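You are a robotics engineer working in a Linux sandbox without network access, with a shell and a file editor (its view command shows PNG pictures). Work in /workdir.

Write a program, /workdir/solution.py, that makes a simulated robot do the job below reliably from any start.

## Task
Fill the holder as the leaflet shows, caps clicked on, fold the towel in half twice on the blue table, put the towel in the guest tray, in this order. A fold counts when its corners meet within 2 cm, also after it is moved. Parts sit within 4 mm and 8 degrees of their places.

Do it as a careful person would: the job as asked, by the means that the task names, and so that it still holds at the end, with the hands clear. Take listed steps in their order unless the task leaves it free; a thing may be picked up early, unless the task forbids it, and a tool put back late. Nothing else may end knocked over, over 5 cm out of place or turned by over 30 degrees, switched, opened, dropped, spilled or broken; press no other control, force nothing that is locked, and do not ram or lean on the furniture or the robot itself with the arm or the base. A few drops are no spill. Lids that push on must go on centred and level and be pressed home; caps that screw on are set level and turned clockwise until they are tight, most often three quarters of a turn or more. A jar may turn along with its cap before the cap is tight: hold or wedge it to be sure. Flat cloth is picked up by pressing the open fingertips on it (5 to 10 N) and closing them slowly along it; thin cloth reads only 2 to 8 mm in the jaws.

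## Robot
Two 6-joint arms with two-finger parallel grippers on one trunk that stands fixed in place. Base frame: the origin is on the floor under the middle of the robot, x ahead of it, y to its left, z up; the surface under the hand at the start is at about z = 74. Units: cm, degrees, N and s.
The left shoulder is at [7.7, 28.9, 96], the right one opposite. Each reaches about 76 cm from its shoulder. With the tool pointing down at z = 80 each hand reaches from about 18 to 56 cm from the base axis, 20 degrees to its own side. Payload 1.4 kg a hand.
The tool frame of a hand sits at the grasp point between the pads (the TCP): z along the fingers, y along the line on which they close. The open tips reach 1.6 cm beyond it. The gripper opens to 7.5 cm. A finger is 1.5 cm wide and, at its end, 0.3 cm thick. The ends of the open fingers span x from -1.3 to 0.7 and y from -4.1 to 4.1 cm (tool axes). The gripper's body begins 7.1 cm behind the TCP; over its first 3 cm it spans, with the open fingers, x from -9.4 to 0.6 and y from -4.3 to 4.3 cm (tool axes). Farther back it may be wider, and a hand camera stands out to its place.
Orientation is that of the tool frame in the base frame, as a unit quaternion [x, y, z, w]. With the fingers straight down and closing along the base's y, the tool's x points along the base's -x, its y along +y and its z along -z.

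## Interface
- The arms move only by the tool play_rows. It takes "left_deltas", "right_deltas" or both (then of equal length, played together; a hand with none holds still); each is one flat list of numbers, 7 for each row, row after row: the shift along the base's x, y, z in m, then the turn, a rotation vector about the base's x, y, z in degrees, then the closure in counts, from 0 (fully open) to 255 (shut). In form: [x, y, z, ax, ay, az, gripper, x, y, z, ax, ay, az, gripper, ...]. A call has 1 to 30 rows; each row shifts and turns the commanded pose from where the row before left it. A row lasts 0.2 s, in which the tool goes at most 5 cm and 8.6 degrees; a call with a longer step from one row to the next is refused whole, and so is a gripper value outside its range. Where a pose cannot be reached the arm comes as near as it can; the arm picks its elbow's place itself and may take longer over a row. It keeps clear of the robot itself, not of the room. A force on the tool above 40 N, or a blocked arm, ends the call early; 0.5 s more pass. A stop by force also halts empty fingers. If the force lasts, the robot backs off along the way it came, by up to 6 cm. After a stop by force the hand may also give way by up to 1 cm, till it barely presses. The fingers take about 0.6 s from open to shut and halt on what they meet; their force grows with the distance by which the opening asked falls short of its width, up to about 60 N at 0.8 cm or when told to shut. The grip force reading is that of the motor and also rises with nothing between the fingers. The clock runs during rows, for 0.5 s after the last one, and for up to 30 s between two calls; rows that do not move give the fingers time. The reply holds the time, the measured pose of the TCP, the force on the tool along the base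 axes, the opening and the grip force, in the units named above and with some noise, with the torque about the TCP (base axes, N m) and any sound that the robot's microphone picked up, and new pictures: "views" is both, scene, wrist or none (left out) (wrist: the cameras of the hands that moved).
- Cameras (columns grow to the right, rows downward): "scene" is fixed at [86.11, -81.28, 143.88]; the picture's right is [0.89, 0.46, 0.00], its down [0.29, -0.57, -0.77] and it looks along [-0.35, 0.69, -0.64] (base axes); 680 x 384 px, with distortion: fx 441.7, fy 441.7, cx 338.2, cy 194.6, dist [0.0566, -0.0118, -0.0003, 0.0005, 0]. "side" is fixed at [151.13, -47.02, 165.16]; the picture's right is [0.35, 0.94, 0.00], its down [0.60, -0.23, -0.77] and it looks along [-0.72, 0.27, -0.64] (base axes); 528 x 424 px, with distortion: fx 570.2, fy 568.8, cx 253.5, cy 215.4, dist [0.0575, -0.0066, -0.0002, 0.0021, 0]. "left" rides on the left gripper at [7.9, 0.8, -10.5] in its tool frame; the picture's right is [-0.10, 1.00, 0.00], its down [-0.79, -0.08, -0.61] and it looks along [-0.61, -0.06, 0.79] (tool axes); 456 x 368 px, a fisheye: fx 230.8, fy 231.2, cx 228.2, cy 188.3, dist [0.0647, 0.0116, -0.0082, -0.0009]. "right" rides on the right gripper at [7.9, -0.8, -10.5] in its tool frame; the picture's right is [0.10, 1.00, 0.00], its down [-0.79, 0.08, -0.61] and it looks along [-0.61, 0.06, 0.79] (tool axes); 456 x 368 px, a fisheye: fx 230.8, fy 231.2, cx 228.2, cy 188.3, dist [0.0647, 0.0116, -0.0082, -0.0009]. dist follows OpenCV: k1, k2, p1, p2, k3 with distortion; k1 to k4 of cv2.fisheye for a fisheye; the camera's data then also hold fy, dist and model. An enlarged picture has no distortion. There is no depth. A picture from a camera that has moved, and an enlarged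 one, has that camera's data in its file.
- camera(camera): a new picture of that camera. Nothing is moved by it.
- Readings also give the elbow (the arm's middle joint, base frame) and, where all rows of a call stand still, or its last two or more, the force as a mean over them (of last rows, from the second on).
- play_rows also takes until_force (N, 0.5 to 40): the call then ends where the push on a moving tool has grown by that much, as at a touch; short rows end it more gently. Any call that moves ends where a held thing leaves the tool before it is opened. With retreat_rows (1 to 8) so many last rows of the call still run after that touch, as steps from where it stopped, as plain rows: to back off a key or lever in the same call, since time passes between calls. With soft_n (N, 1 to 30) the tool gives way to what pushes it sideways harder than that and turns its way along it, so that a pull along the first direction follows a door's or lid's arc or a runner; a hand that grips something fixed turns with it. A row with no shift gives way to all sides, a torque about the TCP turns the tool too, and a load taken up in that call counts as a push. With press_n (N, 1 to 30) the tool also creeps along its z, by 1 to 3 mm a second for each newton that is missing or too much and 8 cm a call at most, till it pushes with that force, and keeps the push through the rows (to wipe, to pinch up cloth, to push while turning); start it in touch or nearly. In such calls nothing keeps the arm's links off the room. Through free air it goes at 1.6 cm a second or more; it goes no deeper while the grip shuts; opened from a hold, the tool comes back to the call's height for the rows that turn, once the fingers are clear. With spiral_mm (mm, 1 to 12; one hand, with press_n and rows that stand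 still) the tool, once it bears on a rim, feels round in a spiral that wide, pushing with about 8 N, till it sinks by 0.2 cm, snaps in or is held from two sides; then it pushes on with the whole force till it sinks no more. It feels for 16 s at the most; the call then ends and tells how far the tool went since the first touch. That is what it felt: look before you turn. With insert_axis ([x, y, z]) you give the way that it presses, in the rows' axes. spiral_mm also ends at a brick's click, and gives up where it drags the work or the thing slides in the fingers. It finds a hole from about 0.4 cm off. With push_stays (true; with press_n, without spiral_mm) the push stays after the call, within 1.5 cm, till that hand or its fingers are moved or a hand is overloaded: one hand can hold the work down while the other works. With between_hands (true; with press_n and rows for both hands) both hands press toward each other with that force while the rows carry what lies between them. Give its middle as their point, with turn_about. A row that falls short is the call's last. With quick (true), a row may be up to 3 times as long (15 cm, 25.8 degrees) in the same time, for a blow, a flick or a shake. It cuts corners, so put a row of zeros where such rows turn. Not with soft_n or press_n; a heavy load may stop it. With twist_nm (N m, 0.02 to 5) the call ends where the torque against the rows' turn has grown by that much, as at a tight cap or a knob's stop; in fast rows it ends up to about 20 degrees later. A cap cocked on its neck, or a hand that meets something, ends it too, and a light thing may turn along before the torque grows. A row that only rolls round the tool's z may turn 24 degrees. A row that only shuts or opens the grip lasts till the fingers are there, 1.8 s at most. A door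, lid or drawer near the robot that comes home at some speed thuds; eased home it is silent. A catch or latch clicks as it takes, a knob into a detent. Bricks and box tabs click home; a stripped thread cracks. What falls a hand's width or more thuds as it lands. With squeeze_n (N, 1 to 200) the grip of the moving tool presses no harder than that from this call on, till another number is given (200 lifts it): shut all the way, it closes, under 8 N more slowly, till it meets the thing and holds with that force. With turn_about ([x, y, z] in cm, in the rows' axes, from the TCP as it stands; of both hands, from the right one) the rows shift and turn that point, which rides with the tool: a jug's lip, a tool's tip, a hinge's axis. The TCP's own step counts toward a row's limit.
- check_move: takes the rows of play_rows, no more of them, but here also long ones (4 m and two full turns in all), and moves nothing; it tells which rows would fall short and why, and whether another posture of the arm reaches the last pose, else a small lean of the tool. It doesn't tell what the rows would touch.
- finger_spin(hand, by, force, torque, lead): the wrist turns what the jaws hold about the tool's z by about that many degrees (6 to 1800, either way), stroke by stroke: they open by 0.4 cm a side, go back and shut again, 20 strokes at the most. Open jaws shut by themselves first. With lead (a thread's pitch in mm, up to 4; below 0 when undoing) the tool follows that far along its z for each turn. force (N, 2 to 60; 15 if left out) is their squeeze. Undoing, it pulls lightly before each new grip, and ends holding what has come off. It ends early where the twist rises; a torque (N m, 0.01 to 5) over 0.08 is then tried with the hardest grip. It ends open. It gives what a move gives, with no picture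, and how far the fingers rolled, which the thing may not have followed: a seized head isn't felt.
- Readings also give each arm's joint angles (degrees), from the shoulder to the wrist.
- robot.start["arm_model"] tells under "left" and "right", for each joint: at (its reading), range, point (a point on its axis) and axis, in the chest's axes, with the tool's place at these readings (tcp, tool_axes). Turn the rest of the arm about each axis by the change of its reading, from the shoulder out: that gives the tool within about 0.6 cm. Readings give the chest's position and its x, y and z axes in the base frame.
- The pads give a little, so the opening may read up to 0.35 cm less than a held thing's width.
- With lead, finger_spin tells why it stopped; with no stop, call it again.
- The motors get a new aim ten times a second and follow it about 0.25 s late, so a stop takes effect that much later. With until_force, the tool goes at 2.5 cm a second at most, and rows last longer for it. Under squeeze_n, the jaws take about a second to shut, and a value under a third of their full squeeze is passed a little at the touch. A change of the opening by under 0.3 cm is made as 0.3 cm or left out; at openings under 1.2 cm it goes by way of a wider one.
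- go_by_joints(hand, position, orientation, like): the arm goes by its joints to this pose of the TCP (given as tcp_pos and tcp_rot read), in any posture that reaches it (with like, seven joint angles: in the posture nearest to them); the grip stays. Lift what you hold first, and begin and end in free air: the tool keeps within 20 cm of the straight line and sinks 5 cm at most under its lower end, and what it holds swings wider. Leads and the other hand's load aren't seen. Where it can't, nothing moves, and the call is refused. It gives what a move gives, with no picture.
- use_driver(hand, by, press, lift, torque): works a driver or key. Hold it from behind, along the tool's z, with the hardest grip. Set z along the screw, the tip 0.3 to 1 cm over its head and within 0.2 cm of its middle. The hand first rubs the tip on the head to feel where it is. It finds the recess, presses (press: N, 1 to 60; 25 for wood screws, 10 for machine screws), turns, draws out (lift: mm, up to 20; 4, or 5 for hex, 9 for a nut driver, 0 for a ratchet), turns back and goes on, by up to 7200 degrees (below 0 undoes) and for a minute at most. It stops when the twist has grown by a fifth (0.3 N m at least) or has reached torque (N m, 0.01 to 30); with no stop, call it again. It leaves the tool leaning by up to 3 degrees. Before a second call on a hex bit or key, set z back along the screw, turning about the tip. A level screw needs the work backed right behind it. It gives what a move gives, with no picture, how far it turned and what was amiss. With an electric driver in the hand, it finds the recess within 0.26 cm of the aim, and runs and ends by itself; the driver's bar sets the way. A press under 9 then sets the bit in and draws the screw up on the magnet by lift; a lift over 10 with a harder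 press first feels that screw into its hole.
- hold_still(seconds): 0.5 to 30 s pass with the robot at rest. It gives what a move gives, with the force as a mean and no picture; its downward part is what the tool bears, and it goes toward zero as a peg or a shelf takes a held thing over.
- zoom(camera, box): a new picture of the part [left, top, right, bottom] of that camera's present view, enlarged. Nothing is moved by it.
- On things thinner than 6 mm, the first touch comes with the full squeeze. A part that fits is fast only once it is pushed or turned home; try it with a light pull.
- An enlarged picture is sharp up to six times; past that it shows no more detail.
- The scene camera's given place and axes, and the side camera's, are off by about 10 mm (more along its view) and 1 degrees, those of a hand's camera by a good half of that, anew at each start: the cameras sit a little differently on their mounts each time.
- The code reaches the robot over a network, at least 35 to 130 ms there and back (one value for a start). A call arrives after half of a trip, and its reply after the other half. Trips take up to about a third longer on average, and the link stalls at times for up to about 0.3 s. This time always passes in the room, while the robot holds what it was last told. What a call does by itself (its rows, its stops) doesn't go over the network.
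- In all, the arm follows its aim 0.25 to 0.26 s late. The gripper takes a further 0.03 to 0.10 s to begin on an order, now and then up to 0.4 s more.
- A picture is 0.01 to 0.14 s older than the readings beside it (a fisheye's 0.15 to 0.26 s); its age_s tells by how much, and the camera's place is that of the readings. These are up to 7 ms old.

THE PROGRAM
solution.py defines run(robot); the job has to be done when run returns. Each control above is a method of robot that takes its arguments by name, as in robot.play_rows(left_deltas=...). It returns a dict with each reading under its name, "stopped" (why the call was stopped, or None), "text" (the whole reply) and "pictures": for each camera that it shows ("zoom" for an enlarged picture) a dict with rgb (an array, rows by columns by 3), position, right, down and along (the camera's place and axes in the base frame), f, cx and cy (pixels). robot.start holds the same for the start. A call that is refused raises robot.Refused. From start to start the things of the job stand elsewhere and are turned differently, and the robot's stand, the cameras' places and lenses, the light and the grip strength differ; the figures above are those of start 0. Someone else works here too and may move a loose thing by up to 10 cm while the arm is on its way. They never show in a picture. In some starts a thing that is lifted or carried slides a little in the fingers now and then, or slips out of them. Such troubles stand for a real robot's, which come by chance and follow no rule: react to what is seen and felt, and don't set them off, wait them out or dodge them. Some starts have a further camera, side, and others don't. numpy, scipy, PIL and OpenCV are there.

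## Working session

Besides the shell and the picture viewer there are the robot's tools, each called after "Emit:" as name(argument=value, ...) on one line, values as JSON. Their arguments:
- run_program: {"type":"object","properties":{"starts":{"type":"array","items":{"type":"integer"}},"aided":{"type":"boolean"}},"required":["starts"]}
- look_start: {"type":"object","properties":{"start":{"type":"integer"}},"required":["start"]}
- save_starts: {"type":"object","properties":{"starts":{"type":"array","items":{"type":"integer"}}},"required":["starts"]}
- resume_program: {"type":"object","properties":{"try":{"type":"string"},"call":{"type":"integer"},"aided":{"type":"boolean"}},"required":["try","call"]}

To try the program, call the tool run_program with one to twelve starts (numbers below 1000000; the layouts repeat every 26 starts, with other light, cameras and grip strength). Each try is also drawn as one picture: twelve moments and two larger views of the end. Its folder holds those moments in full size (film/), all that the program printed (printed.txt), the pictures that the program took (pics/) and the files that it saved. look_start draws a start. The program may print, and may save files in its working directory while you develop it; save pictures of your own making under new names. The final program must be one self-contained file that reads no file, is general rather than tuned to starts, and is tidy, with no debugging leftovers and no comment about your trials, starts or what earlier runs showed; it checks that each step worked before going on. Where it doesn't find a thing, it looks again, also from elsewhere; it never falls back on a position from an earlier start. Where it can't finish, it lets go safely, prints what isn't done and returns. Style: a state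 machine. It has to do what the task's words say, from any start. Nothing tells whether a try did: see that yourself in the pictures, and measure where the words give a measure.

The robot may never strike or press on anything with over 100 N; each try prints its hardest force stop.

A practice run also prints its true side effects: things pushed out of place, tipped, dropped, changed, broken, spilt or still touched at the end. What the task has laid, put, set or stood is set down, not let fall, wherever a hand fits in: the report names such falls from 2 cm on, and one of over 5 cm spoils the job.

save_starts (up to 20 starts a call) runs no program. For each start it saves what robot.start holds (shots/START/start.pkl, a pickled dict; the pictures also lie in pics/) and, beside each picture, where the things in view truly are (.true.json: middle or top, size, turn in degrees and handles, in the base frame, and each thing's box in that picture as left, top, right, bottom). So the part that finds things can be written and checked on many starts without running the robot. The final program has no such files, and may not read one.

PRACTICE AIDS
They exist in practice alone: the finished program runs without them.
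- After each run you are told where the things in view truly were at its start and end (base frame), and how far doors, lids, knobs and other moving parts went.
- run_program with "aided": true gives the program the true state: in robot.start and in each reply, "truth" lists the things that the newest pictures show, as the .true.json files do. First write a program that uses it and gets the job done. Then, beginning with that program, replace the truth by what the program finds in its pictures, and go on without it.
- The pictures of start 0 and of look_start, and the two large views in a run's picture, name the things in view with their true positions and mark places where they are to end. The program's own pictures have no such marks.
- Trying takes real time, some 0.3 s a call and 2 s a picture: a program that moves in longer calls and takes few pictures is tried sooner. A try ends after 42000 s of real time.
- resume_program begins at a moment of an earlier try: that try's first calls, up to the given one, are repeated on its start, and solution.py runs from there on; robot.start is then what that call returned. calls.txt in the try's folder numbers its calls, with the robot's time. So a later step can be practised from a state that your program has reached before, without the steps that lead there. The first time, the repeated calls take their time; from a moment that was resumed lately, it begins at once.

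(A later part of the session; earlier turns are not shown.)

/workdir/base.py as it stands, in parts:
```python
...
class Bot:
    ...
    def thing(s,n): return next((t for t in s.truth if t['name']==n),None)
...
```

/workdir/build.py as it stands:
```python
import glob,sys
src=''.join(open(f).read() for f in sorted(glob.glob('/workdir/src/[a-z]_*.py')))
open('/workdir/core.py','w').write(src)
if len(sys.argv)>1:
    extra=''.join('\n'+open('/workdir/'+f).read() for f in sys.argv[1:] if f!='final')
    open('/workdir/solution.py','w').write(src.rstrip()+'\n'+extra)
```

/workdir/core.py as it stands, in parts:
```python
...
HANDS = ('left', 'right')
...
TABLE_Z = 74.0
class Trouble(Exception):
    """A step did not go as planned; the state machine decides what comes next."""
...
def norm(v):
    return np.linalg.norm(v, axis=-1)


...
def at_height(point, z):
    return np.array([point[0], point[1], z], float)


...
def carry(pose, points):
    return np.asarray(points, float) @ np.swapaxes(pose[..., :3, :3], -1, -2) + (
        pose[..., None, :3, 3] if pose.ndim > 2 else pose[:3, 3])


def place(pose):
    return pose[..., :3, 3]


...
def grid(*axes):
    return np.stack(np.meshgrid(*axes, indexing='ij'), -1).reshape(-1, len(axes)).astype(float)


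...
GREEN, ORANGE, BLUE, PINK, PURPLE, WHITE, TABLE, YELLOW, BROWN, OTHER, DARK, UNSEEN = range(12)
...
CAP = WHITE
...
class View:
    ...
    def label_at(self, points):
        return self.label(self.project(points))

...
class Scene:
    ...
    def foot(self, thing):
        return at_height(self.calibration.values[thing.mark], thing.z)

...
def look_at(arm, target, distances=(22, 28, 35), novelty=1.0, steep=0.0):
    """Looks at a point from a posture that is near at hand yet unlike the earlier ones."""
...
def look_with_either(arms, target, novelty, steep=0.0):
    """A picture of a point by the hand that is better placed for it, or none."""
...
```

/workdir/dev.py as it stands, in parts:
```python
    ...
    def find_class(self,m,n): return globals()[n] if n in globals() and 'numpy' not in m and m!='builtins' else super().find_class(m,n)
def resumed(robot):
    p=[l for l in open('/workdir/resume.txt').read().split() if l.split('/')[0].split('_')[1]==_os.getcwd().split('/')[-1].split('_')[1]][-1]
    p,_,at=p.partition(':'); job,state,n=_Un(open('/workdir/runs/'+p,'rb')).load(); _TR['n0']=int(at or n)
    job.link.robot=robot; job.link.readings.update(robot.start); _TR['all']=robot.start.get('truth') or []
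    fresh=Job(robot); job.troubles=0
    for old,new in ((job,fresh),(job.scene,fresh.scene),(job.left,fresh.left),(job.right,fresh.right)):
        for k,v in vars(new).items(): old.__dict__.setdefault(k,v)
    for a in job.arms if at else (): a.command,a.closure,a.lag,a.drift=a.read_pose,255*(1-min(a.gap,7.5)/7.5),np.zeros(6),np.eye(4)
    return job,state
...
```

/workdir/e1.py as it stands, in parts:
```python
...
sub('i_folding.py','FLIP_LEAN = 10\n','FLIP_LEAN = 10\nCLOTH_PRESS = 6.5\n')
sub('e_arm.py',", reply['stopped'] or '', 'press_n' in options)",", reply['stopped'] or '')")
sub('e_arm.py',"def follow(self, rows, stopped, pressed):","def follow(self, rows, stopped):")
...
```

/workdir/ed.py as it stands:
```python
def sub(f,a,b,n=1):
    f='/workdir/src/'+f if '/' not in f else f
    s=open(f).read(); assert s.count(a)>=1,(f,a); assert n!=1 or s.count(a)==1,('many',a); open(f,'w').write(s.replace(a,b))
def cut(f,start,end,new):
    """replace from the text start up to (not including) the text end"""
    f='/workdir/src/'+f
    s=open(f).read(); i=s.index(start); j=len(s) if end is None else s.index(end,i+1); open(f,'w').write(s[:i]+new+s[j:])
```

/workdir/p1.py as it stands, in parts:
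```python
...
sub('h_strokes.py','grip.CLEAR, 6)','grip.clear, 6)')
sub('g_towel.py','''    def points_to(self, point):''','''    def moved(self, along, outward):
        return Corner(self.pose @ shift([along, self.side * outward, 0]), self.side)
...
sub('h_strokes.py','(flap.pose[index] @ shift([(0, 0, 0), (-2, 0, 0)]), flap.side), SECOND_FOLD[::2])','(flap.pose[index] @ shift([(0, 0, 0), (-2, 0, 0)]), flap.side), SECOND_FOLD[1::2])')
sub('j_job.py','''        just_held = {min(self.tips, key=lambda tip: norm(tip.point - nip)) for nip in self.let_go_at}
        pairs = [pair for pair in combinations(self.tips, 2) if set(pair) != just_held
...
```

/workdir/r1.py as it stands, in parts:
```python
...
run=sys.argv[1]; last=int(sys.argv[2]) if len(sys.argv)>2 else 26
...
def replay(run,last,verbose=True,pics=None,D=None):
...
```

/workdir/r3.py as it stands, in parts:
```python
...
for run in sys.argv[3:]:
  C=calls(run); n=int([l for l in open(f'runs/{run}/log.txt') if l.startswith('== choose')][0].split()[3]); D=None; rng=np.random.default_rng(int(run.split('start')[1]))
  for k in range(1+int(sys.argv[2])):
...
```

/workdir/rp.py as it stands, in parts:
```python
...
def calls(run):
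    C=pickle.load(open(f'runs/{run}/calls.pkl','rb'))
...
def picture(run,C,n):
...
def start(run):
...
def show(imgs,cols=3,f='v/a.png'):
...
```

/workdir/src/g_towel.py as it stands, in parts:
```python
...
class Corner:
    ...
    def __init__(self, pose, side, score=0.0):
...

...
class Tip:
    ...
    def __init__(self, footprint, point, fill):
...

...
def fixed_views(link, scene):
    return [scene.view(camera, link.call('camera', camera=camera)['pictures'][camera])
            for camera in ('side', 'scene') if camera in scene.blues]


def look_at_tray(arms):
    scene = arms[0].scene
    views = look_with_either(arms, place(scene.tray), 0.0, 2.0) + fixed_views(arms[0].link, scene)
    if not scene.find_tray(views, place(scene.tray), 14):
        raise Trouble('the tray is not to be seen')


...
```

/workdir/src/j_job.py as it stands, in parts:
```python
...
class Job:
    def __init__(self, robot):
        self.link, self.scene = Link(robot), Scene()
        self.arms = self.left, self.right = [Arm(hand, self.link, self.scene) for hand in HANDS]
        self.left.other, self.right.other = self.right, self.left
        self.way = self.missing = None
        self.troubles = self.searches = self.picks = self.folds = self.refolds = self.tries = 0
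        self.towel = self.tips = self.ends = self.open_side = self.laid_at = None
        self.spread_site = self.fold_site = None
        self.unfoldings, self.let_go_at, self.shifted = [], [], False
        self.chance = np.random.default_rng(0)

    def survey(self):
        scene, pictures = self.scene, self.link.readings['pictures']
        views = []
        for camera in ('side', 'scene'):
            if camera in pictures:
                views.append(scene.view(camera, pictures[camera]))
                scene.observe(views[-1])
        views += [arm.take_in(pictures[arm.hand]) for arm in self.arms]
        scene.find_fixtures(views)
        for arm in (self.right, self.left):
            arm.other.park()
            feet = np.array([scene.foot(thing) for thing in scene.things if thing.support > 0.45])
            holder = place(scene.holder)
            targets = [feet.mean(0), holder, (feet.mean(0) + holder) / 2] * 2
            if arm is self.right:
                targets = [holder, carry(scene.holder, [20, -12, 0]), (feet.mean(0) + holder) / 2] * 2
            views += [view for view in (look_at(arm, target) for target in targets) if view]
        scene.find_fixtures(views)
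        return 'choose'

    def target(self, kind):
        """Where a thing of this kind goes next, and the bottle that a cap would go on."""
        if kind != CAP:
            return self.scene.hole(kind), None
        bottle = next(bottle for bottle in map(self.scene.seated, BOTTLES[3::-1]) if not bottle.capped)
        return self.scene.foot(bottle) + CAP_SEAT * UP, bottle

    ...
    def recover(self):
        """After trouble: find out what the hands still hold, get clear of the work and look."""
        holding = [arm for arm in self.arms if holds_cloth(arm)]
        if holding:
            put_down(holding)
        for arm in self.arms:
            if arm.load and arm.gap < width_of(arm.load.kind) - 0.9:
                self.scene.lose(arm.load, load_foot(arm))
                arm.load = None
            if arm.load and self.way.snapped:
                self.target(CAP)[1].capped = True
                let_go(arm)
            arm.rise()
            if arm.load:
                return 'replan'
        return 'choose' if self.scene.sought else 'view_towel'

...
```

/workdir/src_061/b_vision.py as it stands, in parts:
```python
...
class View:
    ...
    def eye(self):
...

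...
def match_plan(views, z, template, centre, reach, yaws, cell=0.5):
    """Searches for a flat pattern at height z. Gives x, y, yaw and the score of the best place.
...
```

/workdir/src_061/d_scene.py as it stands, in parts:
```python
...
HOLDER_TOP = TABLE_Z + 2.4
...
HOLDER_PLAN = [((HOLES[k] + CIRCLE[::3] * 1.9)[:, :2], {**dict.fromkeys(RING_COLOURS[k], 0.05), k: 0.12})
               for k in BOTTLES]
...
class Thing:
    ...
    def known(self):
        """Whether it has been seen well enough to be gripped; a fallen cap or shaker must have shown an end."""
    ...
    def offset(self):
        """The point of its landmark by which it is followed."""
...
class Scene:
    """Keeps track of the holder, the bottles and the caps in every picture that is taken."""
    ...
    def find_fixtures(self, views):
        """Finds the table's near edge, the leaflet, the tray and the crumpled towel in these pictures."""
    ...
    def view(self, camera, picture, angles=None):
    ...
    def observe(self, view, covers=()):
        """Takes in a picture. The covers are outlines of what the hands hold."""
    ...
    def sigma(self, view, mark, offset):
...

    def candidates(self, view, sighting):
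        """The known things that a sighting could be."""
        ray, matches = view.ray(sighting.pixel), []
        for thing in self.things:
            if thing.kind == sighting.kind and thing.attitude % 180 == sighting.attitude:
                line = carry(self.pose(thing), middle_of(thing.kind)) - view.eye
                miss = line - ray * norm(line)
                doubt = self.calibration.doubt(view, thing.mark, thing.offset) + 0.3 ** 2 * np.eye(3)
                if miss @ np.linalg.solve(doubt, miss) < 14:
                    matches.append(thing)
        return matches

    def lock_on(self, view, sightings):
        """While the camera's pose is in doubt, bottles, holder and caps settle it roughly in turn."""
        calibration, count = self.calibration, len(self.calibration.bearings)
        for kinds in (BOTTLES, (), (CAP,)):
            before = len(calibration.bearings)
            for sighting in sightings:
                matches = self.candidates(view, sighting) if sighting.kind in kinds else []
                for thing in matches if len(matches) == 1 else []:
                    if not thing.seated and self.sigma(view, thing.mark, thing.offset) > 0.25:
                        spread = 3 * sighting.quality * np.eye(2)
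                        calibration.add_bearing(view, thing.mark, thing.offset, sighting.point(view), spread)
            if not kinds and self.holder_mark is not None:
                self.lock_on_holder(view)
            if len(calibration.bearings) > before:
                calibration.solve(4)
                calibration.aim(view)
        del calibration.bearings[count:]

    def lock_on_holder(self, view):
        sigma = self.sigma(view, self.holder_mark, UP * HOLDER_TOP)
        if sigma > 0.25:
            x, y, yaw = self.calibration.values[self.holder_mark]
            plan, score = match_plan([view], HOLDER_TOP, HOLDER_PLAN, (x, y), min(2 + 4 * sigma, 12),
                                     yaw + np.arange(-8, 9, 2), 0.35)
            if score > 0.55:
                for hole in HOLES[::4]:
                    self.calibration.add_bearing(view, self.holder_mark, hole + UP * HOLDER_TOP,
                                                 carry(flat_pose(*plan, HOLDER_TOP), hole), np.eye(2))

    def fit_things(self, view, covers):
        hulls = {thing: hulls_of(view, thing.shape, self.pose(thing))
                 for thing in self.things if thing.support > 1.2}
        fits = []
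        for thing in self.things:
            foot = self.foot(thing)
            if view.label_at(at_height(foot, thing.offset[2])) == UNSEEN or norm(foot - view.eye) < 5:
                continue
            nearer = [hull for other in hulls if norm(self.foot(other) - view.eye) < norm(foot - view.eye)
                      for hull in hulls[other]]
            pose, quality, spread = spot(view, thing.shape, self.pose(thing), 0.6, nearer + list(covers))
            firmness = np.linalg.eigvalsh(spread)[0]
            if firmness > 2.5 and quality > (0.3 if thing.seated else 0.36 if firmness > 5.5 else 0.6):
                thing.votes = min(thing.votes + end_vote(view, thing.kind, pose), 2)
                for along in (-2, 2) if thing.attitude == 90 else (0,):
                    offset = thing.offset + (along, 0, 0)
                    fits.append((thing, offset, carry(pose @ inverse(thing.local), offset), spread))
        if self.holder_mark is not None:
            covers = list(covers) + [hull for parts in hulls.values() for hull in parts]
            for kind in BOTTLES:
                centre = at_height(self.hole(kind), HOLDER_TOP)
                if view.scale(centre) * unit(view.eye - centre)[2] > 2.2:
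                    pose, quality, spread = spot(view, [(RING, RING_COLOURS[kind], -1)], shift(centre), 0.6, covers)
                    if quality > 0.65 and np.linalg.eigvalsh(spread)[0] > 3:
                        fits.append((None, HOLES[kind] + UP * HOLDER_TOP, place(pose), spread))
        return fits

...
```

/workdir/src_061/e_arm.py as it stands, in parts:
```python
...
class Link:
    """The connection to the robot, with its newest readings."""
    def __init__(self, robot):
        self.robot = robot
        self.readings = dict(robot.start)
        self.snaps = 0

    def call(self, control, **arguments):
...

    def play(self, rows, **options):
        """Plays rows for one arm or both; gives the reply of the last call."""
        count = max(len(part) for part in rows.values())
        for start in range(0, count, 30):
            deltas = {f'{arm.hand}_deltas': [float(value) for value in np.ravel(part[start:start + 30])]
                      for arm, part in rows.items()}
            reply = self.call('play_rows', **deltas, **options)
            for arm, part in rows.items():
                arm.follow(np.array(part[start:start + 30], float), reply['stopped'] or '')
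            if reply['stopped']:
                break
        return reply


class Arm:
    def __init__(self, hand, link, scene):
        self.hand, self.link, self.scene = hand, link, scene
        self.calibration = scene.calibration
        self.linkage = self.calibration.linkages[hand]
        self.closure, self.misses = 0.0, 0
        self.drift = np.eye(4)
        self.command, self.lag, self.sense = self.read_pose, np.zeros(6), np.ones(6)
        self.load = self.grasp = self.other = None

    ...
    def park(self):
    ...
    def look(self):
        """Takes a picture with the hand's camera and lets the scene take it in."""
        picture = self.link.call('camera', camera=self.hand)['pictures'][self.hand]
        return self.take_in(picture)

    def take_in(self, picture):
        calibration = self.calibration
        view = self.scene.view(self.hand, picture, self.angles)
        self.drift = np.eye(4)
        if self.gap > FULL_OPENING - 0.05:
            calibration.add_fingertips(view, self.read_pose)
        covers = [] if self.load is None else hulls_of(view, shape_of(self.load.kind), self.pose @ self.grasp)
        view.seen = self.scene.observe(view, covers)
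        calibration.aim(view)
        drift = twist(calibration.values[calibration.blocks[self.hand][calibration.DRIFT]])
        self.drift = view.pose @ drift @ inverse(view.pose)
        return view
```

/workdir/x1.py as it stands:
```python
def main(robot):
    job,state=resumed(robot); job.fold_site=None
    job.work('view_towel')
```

```bash
cd /workdir && python - <<'E'
from ed import *
sub('d_scene.py','''                    if not thing.seated and self.sigma(view, thing.mark, thing.offset) > 0.25:
''','''                    if not thing.seated and self.sigma(view, thing.mark, thing.offset) > 0.25 and self.unmistakable(view, thing):
''')
sub('d_scene.py','''    def candidates(self, view, sighting):''','''    def unmistakable(self, view, thing):
        """Caps are all alike: they can be told apart only where the camera's pose is well known."""
        return thing.kind != CAP or self.sigma(view, thing.mark, thing.offset) < 1.0

    def candidates(self, view, sighting):''')
sub('d_scene.py','''            if view.label_at(at_height(foot, thing.offset[2])) == UNSEEN or norm(foot - view.eye) < 5:
                continue
''','''            in_view = view.label_at(at_height(foot, thing.offset[2])) != UNSEEN and norm(foot - view.eye) > 5
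            if not in_view or not self.unmistakable(view, thing):
                continue
''')
E
python build.py; python r3.py x 2 023_start18 058_start127 060_start131 062_start165 | tr -d "'[],"
```

```text
023_start18 0 8 / 9 err 0.57 max 0.68 lost 0 si n8 bad1 pr1 sc n10 bad0 pr1 le n56 bad0 pr12 ri n59 bad1 pr5 BAD
023_start18 1 9 / 9 err 0.69 max 0.97 lost 0 si n8 bad1 pr1 sc n10 bad0 pr1 le n57 bad0 pr15 ri n2 bad0 pr1 
023_start18 2 9 / 9 err 0.61 max 0.72 lost 0 si n8 bad1 pr1 sc n10 bad0 pr1 le n57 bad0 pr12 ri n57 bad2 pr5 
058_start127 0 9 / 9 err 0.40 max 0.52 lost 0 si n9 bad1 pr1 sc n9 bad0 pr2 le n50 bad0 pr7 ri n52 bad1 pr9 
058_start127 1 9 / 9 err 0.39 max 0.50 lost 0 si n9 bad1 pr1 sc n9 bad0 pr2 le n51 bad0 pr14 ri n55 bad1 pr10 
058_start127 2 9 / 9 err 0.42 max 0.55 lost 0 si n9 bad1 pr1 sc n9 bad0 pr2 le n51 bad0 pr9 ri n53 bad1 pr11 
060_start131 0 9 / 9 err 0.26 max 0.34 lost 0 si n9 bad0 pr1 sc n10 bad0 pr1 le n52 bad2 pr11 ri n64 bad1 pr9 
060_start131 1 9 / 9 err 0.27 max 0.35 lost 0 si n9 bad0 pr1 sc n10 bad0 pr1 le n54 bad2 pr14 ri n64 bad1 pr9 
060_start131 2 9 / 9 err 0.32 max 0.42 lost 0 si n9 bad0 pr1 sc n10 bad0 pr1 le n51 bad0 pr18 ri n64 bad1 pr10 
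062_start165 0 9 / 9 err 0.26 max 0.38 lost 0 si n8 bad0 pr1 sc n8 bad0 pr2 le n46 bad0 pr7 ri n54 bad1 pr15 
062_start165 1 9 / 9 err 0.28 max 0.40 lost 0 si n8 bad0 pr1 sc n8 bad0 pr2 le n47 bad0 pr9 ri n51 bad0 pr27 
062_start165 2 9 / 9 err 0.25 max 0.36 lost 0 si n8 bad0 pr1 sc n8 bad0 pr2 le n46 bad0 pr10 ri n49 bad1 pr19 
```

```bash
cd /workdir && cat > r4.py <<'E'
from r1 import *
K=int(sys.argv[2]); n=int([l for l in open(f'runs/{run}/log.txt') if l.startswith('== choose')][0].split()[3]); rng=np.random.default_rng(int(run.split('start')[1]))
cal=replay(run,n,False).scene.calibration; E={h:cal.values[cal.blocks[h]][:6] for h in HANDS}; D=None
for k in range(K): D={h:E[h]+rng.normal(0,1,6)*[1.2,1.2,1.2,3,3,3] for h in HANDS}
if D: print({h:E[h]-D[h] for h in HANDS})
pics=[]; replay(run,n,True,pics,D); a=int(sys.argv[3]); show([cv2.resize(p,None,fx=.7,fy=.7) for p in pics[a:a+6]])
E
python r4.py 023_start18 1 3 | cut -c1-150 | head -12
```

```text
{'left': array([ 0.52,  1.36, -0.81,  3.32, -6.04, -2.77]), 'right': array([ 0.43, -0.68, -1.93, -8.5 ,  2.77, -3.2 ])}
0 side bear 8 holder [ 46.2   8.2 -90. ] [-0. -0.  0.  0. -0. -0.] [(0, 0, 38.5, 35.9, 0.6), (1, 0, 16.3, 33.4, 0.3), (3, 0, 30.8, 43.7, 0.4), (4, 0, 
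0 scene bear 10 holder [ 46.28   7.58 -90.2 ] [-0.06  0.3   0.08 -0.46  0.02 -0.62] [(0, 0, 38.8, 35.5, 1.4), (1, 0, 16.7, 33.2, 0.3), (3, 0, 31.5, 43
0 left bear 6 holder [ 46.65   7.23 -90.42] [ 0.04  0.93  0.97  2.21 -6.22 -2.  ] [(0, 0, 39.3, 35.2, 1.4), (1, 0, 17.5, 32.9, 1.1), (3, 0, 32.0, 43.2
0 right bear 0 holder [ 46.64   7.23 -90.42] [0. 0. 0. 0. 0. 0.] [(0, 0, 39.3, 35.2, 1.4), (1, 0, 17.5, 32.9, 1.1), (3, 0, 32.0, 43.2, 2.0), (4, 0, 22
3 right bear 2 holder [ 46.64   7.23 -90.42] [-0. -0. -0. -0. -0. -0.] [(0, 0, 39.3, 35.2, 1.4), (1, 0, 17.5, 32.9, 1.1), (3, 0, 32.0, 43.2, 2.0), (4,
5 right bear 0 holder [ 46.64   7.23 -90.42] [ 0.   -0.   -0.    0.    0.01 -0.  ] [(0, 0, 39.3, 35.2, 1.4), (1, 0, 17.5, 32.9, 1.1), (3, 0, 32.0, 43.
7 right bear 0 holder [ 46.64   7.23 -90.42] [ 0.   -0.   -0.    0.    0.01 -0.  ] [(0, 0, 39.3, 35.2, 1.4), (1, 0, 17.5, 32.9, 1.1), (3, 0, 32.0, 43.
9 right bear 0 holder [ 46.64   7.23 -90.42] [ 0.   -0.   -0.    0.    0.01 -0.  ] [(0, 0, 39.3, 35.2, 1.4), (1, 0, 17.5, 32.9, 1.1), (3, 0, 32.0, 43.
11 right bear 0 holder [ 46.64   7.23 -90.42] [ 0.   -0.   -0.    0.    0.01 -0.  ] [(0, 0, 39.3, 35.2, 1.4), (1, 0, 17.5, 32.9, 1.1), (3, 0, 32.0, 43
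13 right bear 0 holder [ 46.64   7.23 -90.42] [ 0.   -0.    0.    0.    0.01  0.  ] [(0, 0, 39.3, 35.2, 1.4), (1, 0, 17.5, 32.9, 1.1), (3, 0, 32.0, 43
16 left bear 9 holder [ 46.48   7.34 -90.38] [ 0.31  1.51  0.63  2.13 -5.53 -2.48] [(0, 0, 39.1, 35.3, 2.2), (1, 0, 17.5, 33.0, 1.1), (3, 0, 32.0, 43.
```

View /workdir/v/a.png

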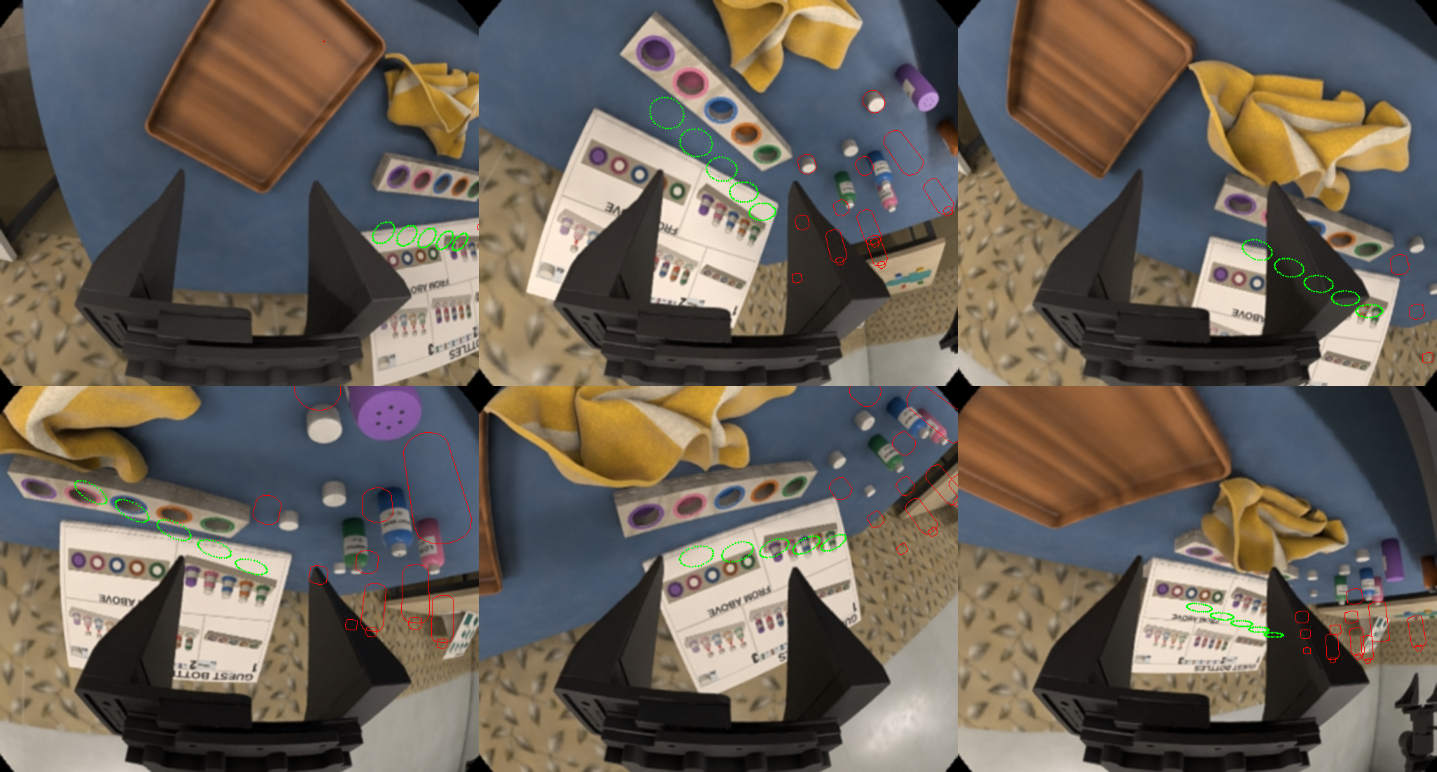

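```bash
cd /workdir && python - <<'E'
from ed import *
sub('d_scene.py','''            plan, score = match_plan([view], HOLDER_TOP, HOLDER_PLAN, (x, y), min(2 + 4 * sigma, 12),
                                     yaw + np.arange(-8, 9, 2), 0.35)
''','''            reach, swing = min(2 + 4 * sigma, 14), min(8 + 2 * round(sigma), 18)
            plan, score = match_plan([view], HOLDER_TOP, HOLDER_PLAN, (x, y), reach, yaw + np.arange(-swing, swing + 1, 2), 0.35)
''')
cut('j_job.py','    def __init__(self, robot):','        self.way = self.missing','''    def __init__(self, robot):
        self.link = Link(robot)
        self.scene = self.arms = self.left = self.right = None
''')
sub('j_job.py','self.troubles = self.searches','self.troubles = self.searches')
cut('j_job.py','    def survey(self):','        scene.find_fixtures(views)','''    def survey(self):
        """Maps the table with all cameras and calibrates the arms on it."""
        scene = self.scene = Scene()
        self.arms = self.left, self.right = [Arm(hand, self.link, scene) for hand in HANDS]
        self.left.other, self.right.other = self.right, self.left
        views = []
        for camera in self.link.fixed_cameras:
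            views.append(scene.view(camera, self.link.picture(camera)))
            scene.observe(views[-1])
        views += [arm.look() for arm in self.arms]
''')
sub('j_job.py','''        scene.find_fixtures(views)
        return 'choose'
''','''        scene.find_fixtures(views)
        self.troubles += len(scene.last_known) > 2
        return 'survey' if len(scene.last_known) > 2 and self.troubles < 3 else 'choose'
''')
sub('j_job.py','calibrates the arms on it."""','calibrates the arms. A map from which many things vanish is made anew."""')
sub('e_arm.py','''        self.snaps = 0
''','''        self.fixed_cameras = [camera for camera in ('side', 'scene') if camera in robot.start['pictures']]
        self.snaps = 0
''')
sub('e_arm.py','''    def play(self, rows, **options):
        """Plays rows for one''','''    def picture(self, camera):
        return self.call('camera', camera=camera)['pictures'][camera]

    def play(self, rows, **options):
        """Plays rows for one''')
cut('e_arm.py','''        picture = self.link.call('camera', camera=self.hand)''','''        self.drift = np.eye(4)''','''        calibration = self.calibration
        view = self.scene.view(self.hand, self.link.picture(self.hand), self.angles)
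''')
cut('g_towel.py','''    return [scene.view(camera, link.call(''','''

def look_at_tray''','''    return [scene.view(camera, link.picture(camera)) for camera in link.fixed_cameras]
''')
E
grep -n "take_in" *.py src/*.py | grep -v "^core\|^solution"; sed -n '/def look(self)/,$p' src/e_arm.py; sed -n 1,140p src/b_vision.py
```

```text
p11.py:9:        cam,p=picture(run,C,n); arm=getattr(job,cam); vs.append(arm.take_in(p)); print(n,cam,vs[-1].eye)
p5.py:8:    b=len(cal.bearings); v=arm.take_in(p)
p7.py:8:        cam,p=picture(run,C,n); arm=getattr(job,cam); v=arm.take_in(p); c=np.array([t for t in C[n][2]['truth'] if t['name']=='towel'][0]['own_corners'])
r1.py:30:    for a in job.arms: note(0,a.take_in(moved(P[a.hand],RD[a.hand+'_M'])))
r1.py:35:            cam,p=picture(run,C,n); a=job.left if cam=='left' else job.right; note(n,a.take_in(moved(p,RD[cam+'_M'])))
s17.py:8:            v=arm.take_in(p); t=job.way.thing
s19.py:11:            v=arm.take_in(p)
tb.py:10:    views+=[a.take_in(pics[a.hand]) for a in job.arms]; sc.find_fixtures(views); arms={a.hand:a for a in job.arms}; first=True
tb.py:24:                look=a.look; a.look=lambda:a.take_in(p); check_load(a); del a.look; v=None
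tb.py:25:            else: v=a.take_in(p)
    def look(self):
        """Takes a picture with the hand's camera and lets the scene take it in."""
        calibration = self.calibration
        view = self.scene.view(self.hand, self.link.picture(self.hand), self.angles)
        self.drift = np.eye(4)
        if self.gap > FULL_OPENING - 0.05:
            calibration.add_fingertips(view, self.read_pose)
        covers = [] if self.load is None else hulls_of(view, shape_of(self.load.kind), self.pose @ self.grasp)
        view.seen = self.scene.observe(view, covers)
        calibration.aim(view)
        drift = twist(calibration.values[calibration.blocks[self.hand][calibration.DRIFT]])
        self.drift = view.pose @ drift @ inverse(view.pose)
        return view


# ---------------------------------------------------------------------------------------------
# Pictures
# ---------------------------------------------------------------------------------------------

GREEN, ORANGE, BLUE, PINK, PURPLE, WHITE, TABLE, YELLOW, BROWN, OTHER, DARK, UNSEEN = range(12)
BOTTLES = (GREEN, ORANGE, BLUE, PINK, PURPLE)
CAP = WHITE
NAMES = ('shampoo', 'hair oil', 'body wash', 'lotion', 'talc', 'cap')

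# Each colour is a segment in the plane of log(R/G) and log(B/G), counted from the table's blue.
PALETTE = ((GREEN, (-0.20, -0.50), (-0.65, -0.68)), (GREEN, (-0.25, -0.35), (-0.55, -0.60)),
           (ORANGE, (0.66, -0.80), (0.85, -1.45)), (BLUE, (-0.33, 0.20), (-0.65, 0.33)),
           (PINK, (0.60, -0.04), (0.85, 0.05)), (PURPLE, (0.45, 0.27), (0.62, 0.46)),
           (WHITE, (0.19, -0.20), (0.27, -0.33)), (TABLE, (-0.06, 0.03), (0.04, -0.04)),
           (YELLOW, (0.39, -0.75), (0.50, -1.60)), (BROWN, (0.52, -0.36), (0.58, -0.66)),
           (OTHER, (0.30, -0.48), (0.34, -0.56)))
RING_COLOURS = ((GREEN, TABLE), (ORANGE, BROWN), (BLUE, TABLE), (PINK, PURPLE), (PURPLE, PINK, TABLE))

# Round things as (radius, height) from their foot.
BODY = ((1.45, 0.0), (1.6, 0.2), (1.6, 5.6), (1.28, 6.2))
NECK = ((0.72, 6.2), (0.72, 7.0), (0.57, 7.2))
SHAKER = ((1.45, 0.0), (1.6, 0.2), (1.6, 6.2), (1.5, 6.6))
LID = ((1.25, 0.0), (1.25, 1.55), (1.1, 1.7))
RING = ((2.2, 0.0),)
CIRCLE = level(np.arange(0.0, 360.0, 10.0))


def colour_table():
    chroma = grid(*[(np.arange(256) - 128) / 64] * 2)
    distance = np.full((len(chroma), DARK), 9.0)
    for colour, start, end in PALETTE:
        along = np.subtract(end, start)
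        share = np.clip((chroma - start) @ along / (along @ along), 0, 1)
        distance[:, colour] = np.minimum(distance[:, colour], norm(chroma - start - share[:, None] * along))
    return distance.argmin(1).astype(np.uint8).reshape(256, 256)


COLOUR_TABLE = colour_table()


class View:
    """A picture with its lens, its camera's pose and a colour label for each pixel."""

    def __init__(self, picture, blue=None):
        u, _, vt = np.linalg.svd(np.c_[picture['right'], picture['down'], picture['along']])
        self.given = shift(picture['position'])
        self.given[:3, :3] = u @ vt
        self.pose = self.given
        self.focal = np.array([picture['f'], picture.get('fy', picture['f'])], float)
        self.centre = np.array([picture['cx'], picture['cy']], float)
        self.fisheye = picture.get('model') == 'fisheye'
        self.k = np.zeros(5) if picture.get('dist') is None else np.array(picture['dist'], float)
        self.image = cv2.GaussianBlur(picture['rgb'].astype(np.float32), (0, 0), 0.7)
        self.size = np.array(self.image.shape[1::-1])
        logs, light = np.log(self.image + 4), self.image.max(-1)
        chroma = logs[..., ::2] - logs[..., 1:2]
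        self.blue = self.table_blue(chroma[::3, ::3].reshape(-1, 2), light[::3, ::3].ravel(), blue)
        index = np.clip((chroma - self.blue[:2]) * 64 + 128.5, 0, 255).astype(np.uint8)
        self.labels = COLOUR_TABLE[index[..., 0], index[..., 1]]
        dull = np.isin(self.labels, (WHITE, OTHER))
        dark = (light < self.blue[2] * np.where(dull, 0.62, 0.22)).astype(np.uint8)
        thick = cv2.morphologyEx(dark, cv2.MORPH_OPEN, np.ones((4, 4), np.uint8)) & dark
        if self.fisheye:
            # A small dark patch on its own is the shaded side of something white, not a part of the robot.
            _, patches, stats, _ = cv2.connectedComponentsWithStats(dark)
            small = (stats[:, 4] < 1000) & (np.bincount(patches.ravel(), thick.ravel()) > 0)
            dark[small[patches] & (self.labels == WHITE) & (light > 0.2 * self.blue[2])] = 0
        self.labels[dark > 0] = OTHER
        self.labels[thick & dark > 0] = DARK

    @staticmethod
    def table_blue(chroma, light, known):
        """Chroma and brightness of the table in this picture: the reference for all colours."""
        guess = np.array([-0.21, 0.18, 105.0]) if known is None else known
        near = (norm(chroma - guess[:2]) < (0.2 if known is None else 0.06)) & (light > 40)
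        if near.mean() < (0.03 if known is None else 0.08):
            return guess
        for _ in range(5):
            middle = np.median(chroma[near], 0)
            near = (norm(chroma - middle) < 0.09) & (light > 40)
        return np.r_[middle, np.median(light[near])]

    @property
    def eye(self):
        return self.pose[:3, 3]

    def scale(self, point):
        """Pixels to the cm at that point."""
        return self.focal[0] / norm(point - self.eye)

    def project(self, points):
        local = (np.asarray(points, float) - self.eye) @ self.pose[:3, :3]
        k, side = self.k, local[..., :2]
        if self.fisheye:
            radius = norm(side) + 1e-9
            angle = np.minimum(np.arctan2(radius, local[..., 2]), 1.5)
            xy = side * (angle * np.polyval(np.r_[k[::-1], 1], angle ** 2) / radius)[..., None]
        else:
            xy = self.distort(np.clip(side / np.maximum(local[..., 2:], 1e-3), -9, 9))
        return xy * self.focal + self.centre

    def distort(self, xy):
        k, square = self.k, np.minimum((xy ** 2).sum(-1, keepdims=True), 2)
        radial = 1 + square * (k[0] + square * (k[1] + square * k[4]))
        return xy * (radial + 2 * (xy @ k[[3, 2]])[..., None]) + square * k[[3, 2]]

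    def bearing(self, pixels):
        """Unit vectors in the camera's own axes."""
        seen = (np.asarray(pixels, float) - self.centre) / self.focal
        if self.fisheye:
            radius = angle = norm(seen)[..., None] + 1e-9
            for _ in range(8):
                angle = radius / np.polyval(np.r_[self.k[::-1], 1], angle ** 2)
            return np.concatenate([seen / radius * np.sin(angle), np.cos(angle)], -1)
        xy = seen
        for _ in range(6):
            xy = xy + seen - self.distort(xy)
        return unit(np.concatenate([xy, np.ones_like(xy[..., :1])], -1))

    def ray(self, pixels):
        return self.bearing(pixels) @ self.pose[:3, :3].T

    def on_plane(self, pixels, z):
        ray = self.ray(pixels)
        return self.eye + ray * (z - self.eye[2]) / ray[..., 2:]

    @staticmethod
    def sample(image, pixels, fill=0, blend=cv2.INTER_LINEAR):
        flat = np.asarray(pixels, np.float32).reshape(-1, 2)
        rows = np.resize(flat, (len(flat) // 512 + 1, 512, 2))
        values = cv2.remap(image, rows, None, blend, borderMode=cv2.BORDER_CONSTANT, borderValue=(fill,) * 3)
        return values.reshape(-1, *image.shape[2:])[:len(flat)].reshape(np.shape(pixels)[:-1] + image.shape[2:])

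    def label(self, pixels):
        return self.sample(self.labels, pixels, UNSEEN, cv2.INTER_NEAREST)

    def label_at(self, points):
        return self.label(self.project(points))

    def hull(self, points):
```

```bash
cd /workdir && python - <<'E'
from ed import *
cut('j_job.py','    def __init__(self, robot):','        self.way = self.missing','''    def __init__(self, robot):
        self.link = Link(robot)
        self.scene, self.arms = unknown_scene(self.link)
''')
cut('j_job.py','    def survey(self):','    def target(self','''    def survey(self):
        """Maps the table with all cameras and calibrates the arms on it."""
        scene, arms = self.scene, self.arms = unknown_scene(self.link)
        views = []
        for camera in self.link.fixed_cameras:
            views.append(scene.view(camera, self.link.picture(camera)))
            scene.observe(views[-1])
        views += [arm.look() for arm in arms]
        for ahead in grid([45], [0, 25, -25], [TABLE_Z]):
            views += look_with_either(arms, ahead, 0.3) if scene.holder_mark is None else []
        if scene.holder_mark is None:
            raise Trouble('the holder is not to be seen')
        scene.find_fixtures(views)
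        for arm in arms[::-1]:
            arm.other.park()
            holder = place(scene.holder)
            things = np.mean([scene.foot(thing) for thing in scene.things if thing.support > 0.45] or [holder], 0)
            targets = [things, holder] if arm.hand == 'left' else [holder, carry(scene.holder, [20, -12, 0])]
            views += filter(None, (look_at(arm, target) for target in (targets + [(things + holder) / 2]) * 2))
        scene.find_fixtures(views)
        if scene.table is None or scene.tray is None or len(scene.last_known) > 2:
            raise Trouble('the pictures give no clear map of the table')
        self.surveyed = True
        return 'choose'

''')
sub('j_job.py',"self.unfoldings, self.let_go_at, self.shifted = [], [], False","self.unfoldings, self.let_go_at = [], []\n        self.surveyed = self.shifted = False")
sub('j_job.py',"        return 'choose' if self.scene.sought else 'view_towel'","        return 'survey' if not self.surveyed else 'choose' if self.scene.sought else 'view_towel'")
s=open('src/e_arm.py').read().rstrip()+'''


def unknown_scene(link):
    """A scene of which nothing is known yet, and the two arms in it."""
    scene = Scene()
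    left, right = arms = [Arm(hand, link, scene) for hand in HANDS]
    left.other, right.other = right, left
    return scene, arms


'''
open('src/e_arm.py','w').write(s)
E
grep -n "self.left\|self.right" src/*.py
cat >> rp.py <<'E'
Job.left=property(lambda j:j.arms[0],lambda j,v:0); Job.right=property(lambda j:j.arms[1],lambda j,v:0)
def _take_in(a,p):
    a.link.picture=lambda c:p
    try: return Arm.look(a)
    finally: del a.link.picture
Arm.take_in=_take_in
E
python - <<'E'
s=open('/workdir/dev.py').read()
s=s.replace("(job.left,fresh.left),(job.right,fresh.right))","(job.link,fresh.link),*zip(job.arms,fresh.arms))").replace("fresh=Job(robot); job.troubles=0","fresh=Job(robot); job.troubles=0; job.surveyed=True; job.link.fixed_cameras=[c for c in('side','scene') if c in job.scene.blues]")
s=s.replace("def resumed(robot):","def resumed(robot):\n    robot.start.setdefault('pictures',{})")
open('/workdir/dev.py','w').write(s)
E
grep -n "job.left\|job.right" dev.py x1.py x2.py; grep -h -B3 -A1 "force" runs/062_*/log.txt | cut -c1-230 | head -70; for d in runs/062*; do echo -n "$d "; python - $d <<'E'
import pickle,sys,numpy as np
C=pickle.load(open(sys.argv[1]+'/calls.pkl','rb'))
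print(sorted([(round(np.linalg.norm(c[2][h+'_wrist_force'])),i+1) for i,c in enumerate(C) for h in('left','right') if h+'_wrist_force' in c[2]])[-3:],[(i+1,c[2]['stopped'][:50]) for i,c in enumerate(C) if c[2].get('stopped') and 'left the' not in c[2]['stopped']])
E
done
```

```text
441 t748 take_hold>hover>approach 4  r [36.74 -8.97 78.41] F[-0.9 -0.4  0. ] gap 6.96/0.1 
      approach [-0.    0.12  0.14  0.07 -0.3  -0.32]
442 t750 cycle>take_hold>take_hold 6 {'squeeze_n': 200} r [36.67 -9.16 76.47] F[-0.3  0.8  6.1] gap 6.93/0.1 
443 t752 cycle>take_hold>take_hold 9  r [36.74 -9.16 76.63] F[ 0.  -1.   2.2] gap 1.95/1.9 stopped in row 7 (right hand): the force on the tool passed its limit at 40
444 t753 cycle>take_hold>take_hold 1  r [36.91 -8.85 76.91] F[0.1 0.2 2.9] gap 0.86/52.1 
--
421 t658 take_hold>hover>approach 4  r [ 35.07 -15.29  77.67] F[-0.6 -0.1  0.2] gap 7.0/0.1 
      approach [ 0.   -0.35 -0.39  0.29  0.69 -0.21]
422 t660 cycle>take_hold>take_hold 6 {'squeeze_n': 12} r [ 35.06 -15.17  76.37] F[0.2 0.3 7.4] gap 6.97/0.1 
423 t662 cycle>take_hold>take_hold 9  r [ 35.04 -16.64  76.44] F[ 0.7 -0.3  0.6] gap 3.64/0.1 stopped in row 8 (right hand): the force on the tool passed its limit at 47
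424 t663 cycle>take_hold>take_hold 1  r [ 35.37 -16.47  76.54] F[1.6 0.4 1.1] gap 2.45/0.2 
--
438 t684 take_hold>hover>approach 4  r [ 34.81 -15.28  78.05] F[-0.9  1.1  0.9] gap 7.04/0.1 
      approach [ 0.2   0.11  0.2   0.59 -0.34  0.3 ]
439 t686 cycle>take_hold>take_hold 6 {'squeeze_n': 12} r [ 34.77 -15.36  76.17] F[0.7 0.3 7.2] gap 7.04/0.2 
440 t691 cycle>take_hold>take_hold 9  r [ 35.05 -17.65  76.2 ] F[0.4 1.3 6.6] gap 0.41/32.8 stopped in row 8 (right hand): the force on the tool passed its limit at 63
441 t692 cycle>take_hold>take_hold 1  r [ 35.28 -17.45  76.31] F[ 0.6 -0.6  4. ] gap 0.48/13.7 
--
481 t743 take_hold>hover>approach 4  r [ 33.24 -14.72  78.37] F[-0.7  0.1  1.1] gap 6.9/0.1 
      approach [ 0.3   0.05  0.35  0.01 -0.42 -0.4 ]
482 t745 cycle>take_hold>take_hold 6 {'squeeze_n': 12} r [ 32.9  -14.82  76.35] F[-0.2  0.3  9.7] gap 6.87/0.1 
483 t747 cycle>take_hold>take_hold 9  r [ 33.12 -16.46  76.58] F[ 0.5 -1.6  3.8] gap 4.42/0.0 stopped in row 8 (right hand): the force on the tool passed its limit at 49
484 t750 cycle>take_hold>take_hold 1  r [ 33.17 -15.73  76.69] F[-0.1  0.3  2.6] gap 1.02/12.6 
--
601 t1118 take_hold>hover>approach 4  r [ 30.41 -11.72  78.67] F[-0.2  0.8  0.3] gap 6.97/0.0 
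      approach [-0.03  0.18  0.57 -0.2  -0.15 -0.26]
602 t1120 cycle>take_hold>take_hold 6 {'squeeze_n': 12} r [ 30.36 -11.89  76.35] F[0.2 0.6 9.1] gap 6.95/0.0 
603 t1123 cycle>take_hold>take_hold 9  r [ 30.42 -13.1   76.26] F[0.5 0.4 2.3] gap 2.37/0.8 stopped in row 9 (right hand): the force on the tool passed its limit at 46
604 t1124 cycle>take_hold>take_hold 1  r [ 30.44 -12.71  76.37] F[-0.9 -0.4  3. ] gap 1.3/10.5 
--
570 t1002 cycle>take_hold>take_hold 9  r [ 37.95 -15.42  75.49] F[ -5.1 -19.3  29.2] gap 0.93/9.4 
      nip_hem ## op 7.0 right calls 7 gap 0.93 9.4 stray [-0.1 -0.1] nip [5.4 0.  0.3] tilt 13 side -1 {0: [1.1, -2.4, 0.3], 1: [1.9, 0.7, 1.9], 2: [1.4, 0.7, 0.6], 3: [1.1, -2.1, 0.8]}
571 zoom side [174, 130, 252, 208] cycle>sweep>film
572 t1003 cycle>sweep>sweep 16  r [ 38.44 -14.3   76.07] F[ 0.2 -1.8  2.8] gap 0.46/15.0 stopped in row 3 (right hand): the force on the tool passed its limit at 59
   TROUBLE in cycles the hands stopped: stopped in row 3 (right hand): the force on the tool passed its limit at 59 N (the readings are from after the stop); the commanded pose is now the measured one
== recover call 572 real 2829
--
591 t1026 take_hold>hover>approach 4  r [ 38.36 -12.81  78.15] F[ 1.1 -0.2  0.7] gap 6.9/0.1 
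      approach [ 0.25 -0.08  0.36  0.33  0.18 -0.28]
592 t1028 cycle>take_hold>take_hold 6 {'squeeze_n': 200} r [ 37.98 -12.88  76.34] F[-1.   0.  11.7] gap 6.87/0.1 
593 t1030 cycle>take_hold>take_hold 9  r [ 38.19 -13.48  76.34] F[-0.7  0.2  1.4] gap 2.61/0.8 stopped in row 6 (right hand): the force on the tool passed its limit at 41
594 t1032 cycle>take_hold>take_hold 1  r [ 38.51 -13.18  76.56] F[-0.6 -0.4  3.5] gap 1.07/48.8 
--
613 t1059 take_hold>hover>approach 4  r [ 38.77 -12.98  77.74] F[-0.1 -1.  -0.7] gap 6.99/0.1 
      approach [-0.37 -0.07 -0.17 -0.36  0.8  -0.24]
614 t1061 cycle>take_hold>take_hold 6 {'squeeze_n': 200} r [ 39.13 -13.11  76.29] F[-2.2 -0.3 11.5] gap 6.96/0.1 
615 t1063 cycle>take_hold>take_hold 9  r [ 39.76 -13.25  76.42] F[-0.7  0.8  4.4] gap 0.99/36.5 stopped in row 8 (right hand): the force on the tool passed its limit at 40
616 t1064 cycle>take_hold>take_hold 1  r [ 39.77 -13.12  76.46] F[-0.3 -0.5  3.3] gap 0.93/50.9 
--
635 t1086 take_hold>hover>approach 4  r [ 38.59 -13.19  78.41] F[ 0.2 -0.1  0.1] gap 6.99/0.0 
      approach [0.08 0.22 0.5  0.13 0.01 0.11]
636 t1088 cycle>take_hold>take_hold 6 {'squeeze_n': 12} r [ 38.56 -13.47  76.34] F[-1.7 -0.5  9.7] gap 6.96/0.0 
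637 t1092 cycle>take_hold>take_hold 9  r [ 38.8  -14.46  76.3 ] F[ 0.  -0.3  3.5] gap 2.41/0.5 stopped in row 8 (right hand): the force on the tool passed its limit at 40
638 t1093 cycle>take_hold>take_hold 1  r [ 38.9  -14.31  76.43] F[-0.7 -0.1  2.7] gap 1.51/7.3 
--
395 t670 take_hold>hover>approach 4  r [34.61 -8.35 78.07] F[ 0.7  0.5 -0.9] gap 6.97/0.0 
      approach [ 0.2   0.09  0.19  0.3   0.07 -0.26]
396 t672 cycle>take_hold>take_hold 6 {'squeeze_n': 200} r [34.41 -8.57 76.18] F[ 0.5 -0.3  6.9] gap 6.97/0.0 
397 t674 cycle>take_hold>take_hold 9  r [34.79 -8.1  76.32] F[ 0.  -0.1  4.5] gap 0.95/35.2 stopped in row 8 (right hand): the force on the tool passed its limit at 49
398 t674 cycle>take_hold>take_hold 1  r [34.86 -8.1  76.36] F[-0.5 -0.8  2.9] gap 0.81/54.8 
--
416 t702 take_hold>hover>approach 4  r [34.39 -9.41 78.02] F[0.1 0.6 0. ] gap 7.0/0.1 
      approach [ 0.05 -0.05  0.18  0.25 -0.1   0.03]
417 t703 cycle>take_hold>take_hold 6 {'squeeze_n': 12} r [34.23 -9.41 76.13] F[0.9 0.5 7.9] gap 6.97/0.1 
418 t707 cycle>take_hold>take_hold 9  r [ 34.44 -10.05  76.06] F[ 0.1 -0.6  2.6] gap 2.07/1.8 stopped in row 8 (right hand): the force on the tool passed its limit at 51
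419 t708 cycle>take_hold>take_hold 1  r [34.75 -9.79 76.36] F[-0.5 -0.9  3.7] gap 0.9/10.6 
--
412 t662 take_hold>hover>approach 4  r [ 37.25 -10.27  77.77] F[ 1.4  0.7 -0.2] gap 7.01/0.1 
      approach [-0.09  0.18 -0.09  0.41 -0.16  0.1 ]
413 t664 cycle>take_hold>take_hold 6 {'squeeze_n': 200} r [ 37.36 -10.57  76.26] F[-1.2  0.3 11.5] gap 6.97/0.1 
runs/062_start150 [(15, 216), (15, 375), (28, 465)] [(443, 'stopped in row 7 (right hand): the force on the to')]
runs/062_start151 [(15, 431), (16, 176), (31, 462)] [(423, 'stopped in row 8 (right hand): the force on the to'), (440, 'stopped in row 8 (right hand): the force on the to'), (483, 'stopped in row 8 (right hand): the force on the to')]
runs/062_start152 [(14, 234), (17, 235), (19, 211)] [(603, 'stopped in row 9 (right hand): the force on the to')]
runs/062_start153 [(19, 147), (19, 172), (35, 570)] [(572, 'stopped in row 3 (right hand): the force on the to'), (593, 'stopped in row 6 (right hand): the force on the to'), (615, 'stopped in row 8 (right hand): the force on the to'), (637, 'stopped in row 8 (right hand): the force on the to')]
runs/062_start156 [(14, 181), (14, 261), (18, 156)] []
runs/062_start157 [(14, 216), (16, 147), (18, 172)] [(397, 'stopped in row 8 (right hand): the force on the to'), (418, 'stopped in row 8 (right hand): the force on the to')]
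runs/062_start158 [(13, 193), (14, 215), (19, 216)] []
runs/062_start161 [(16, 176), (16, 225), (28, 454)] [(414, 'stopped in row 8 (right hand): the force on the to')]
runs/062_start162 [(19, 178), (21, 256), (21, 414)] [(517, 'stopped in row 6 (right hand): the force on the to')]
runs/062_start163 [(14, 213), (14, 375), (15, 401)] [(376, 'stopped in row 8 (left hand): the force on the too')]
runs/062_start165 [(5, 234), (5, 257), (12, 91)] []
runs/062_start167 [(15, 218), (19, 149), (21, 539)] []
```

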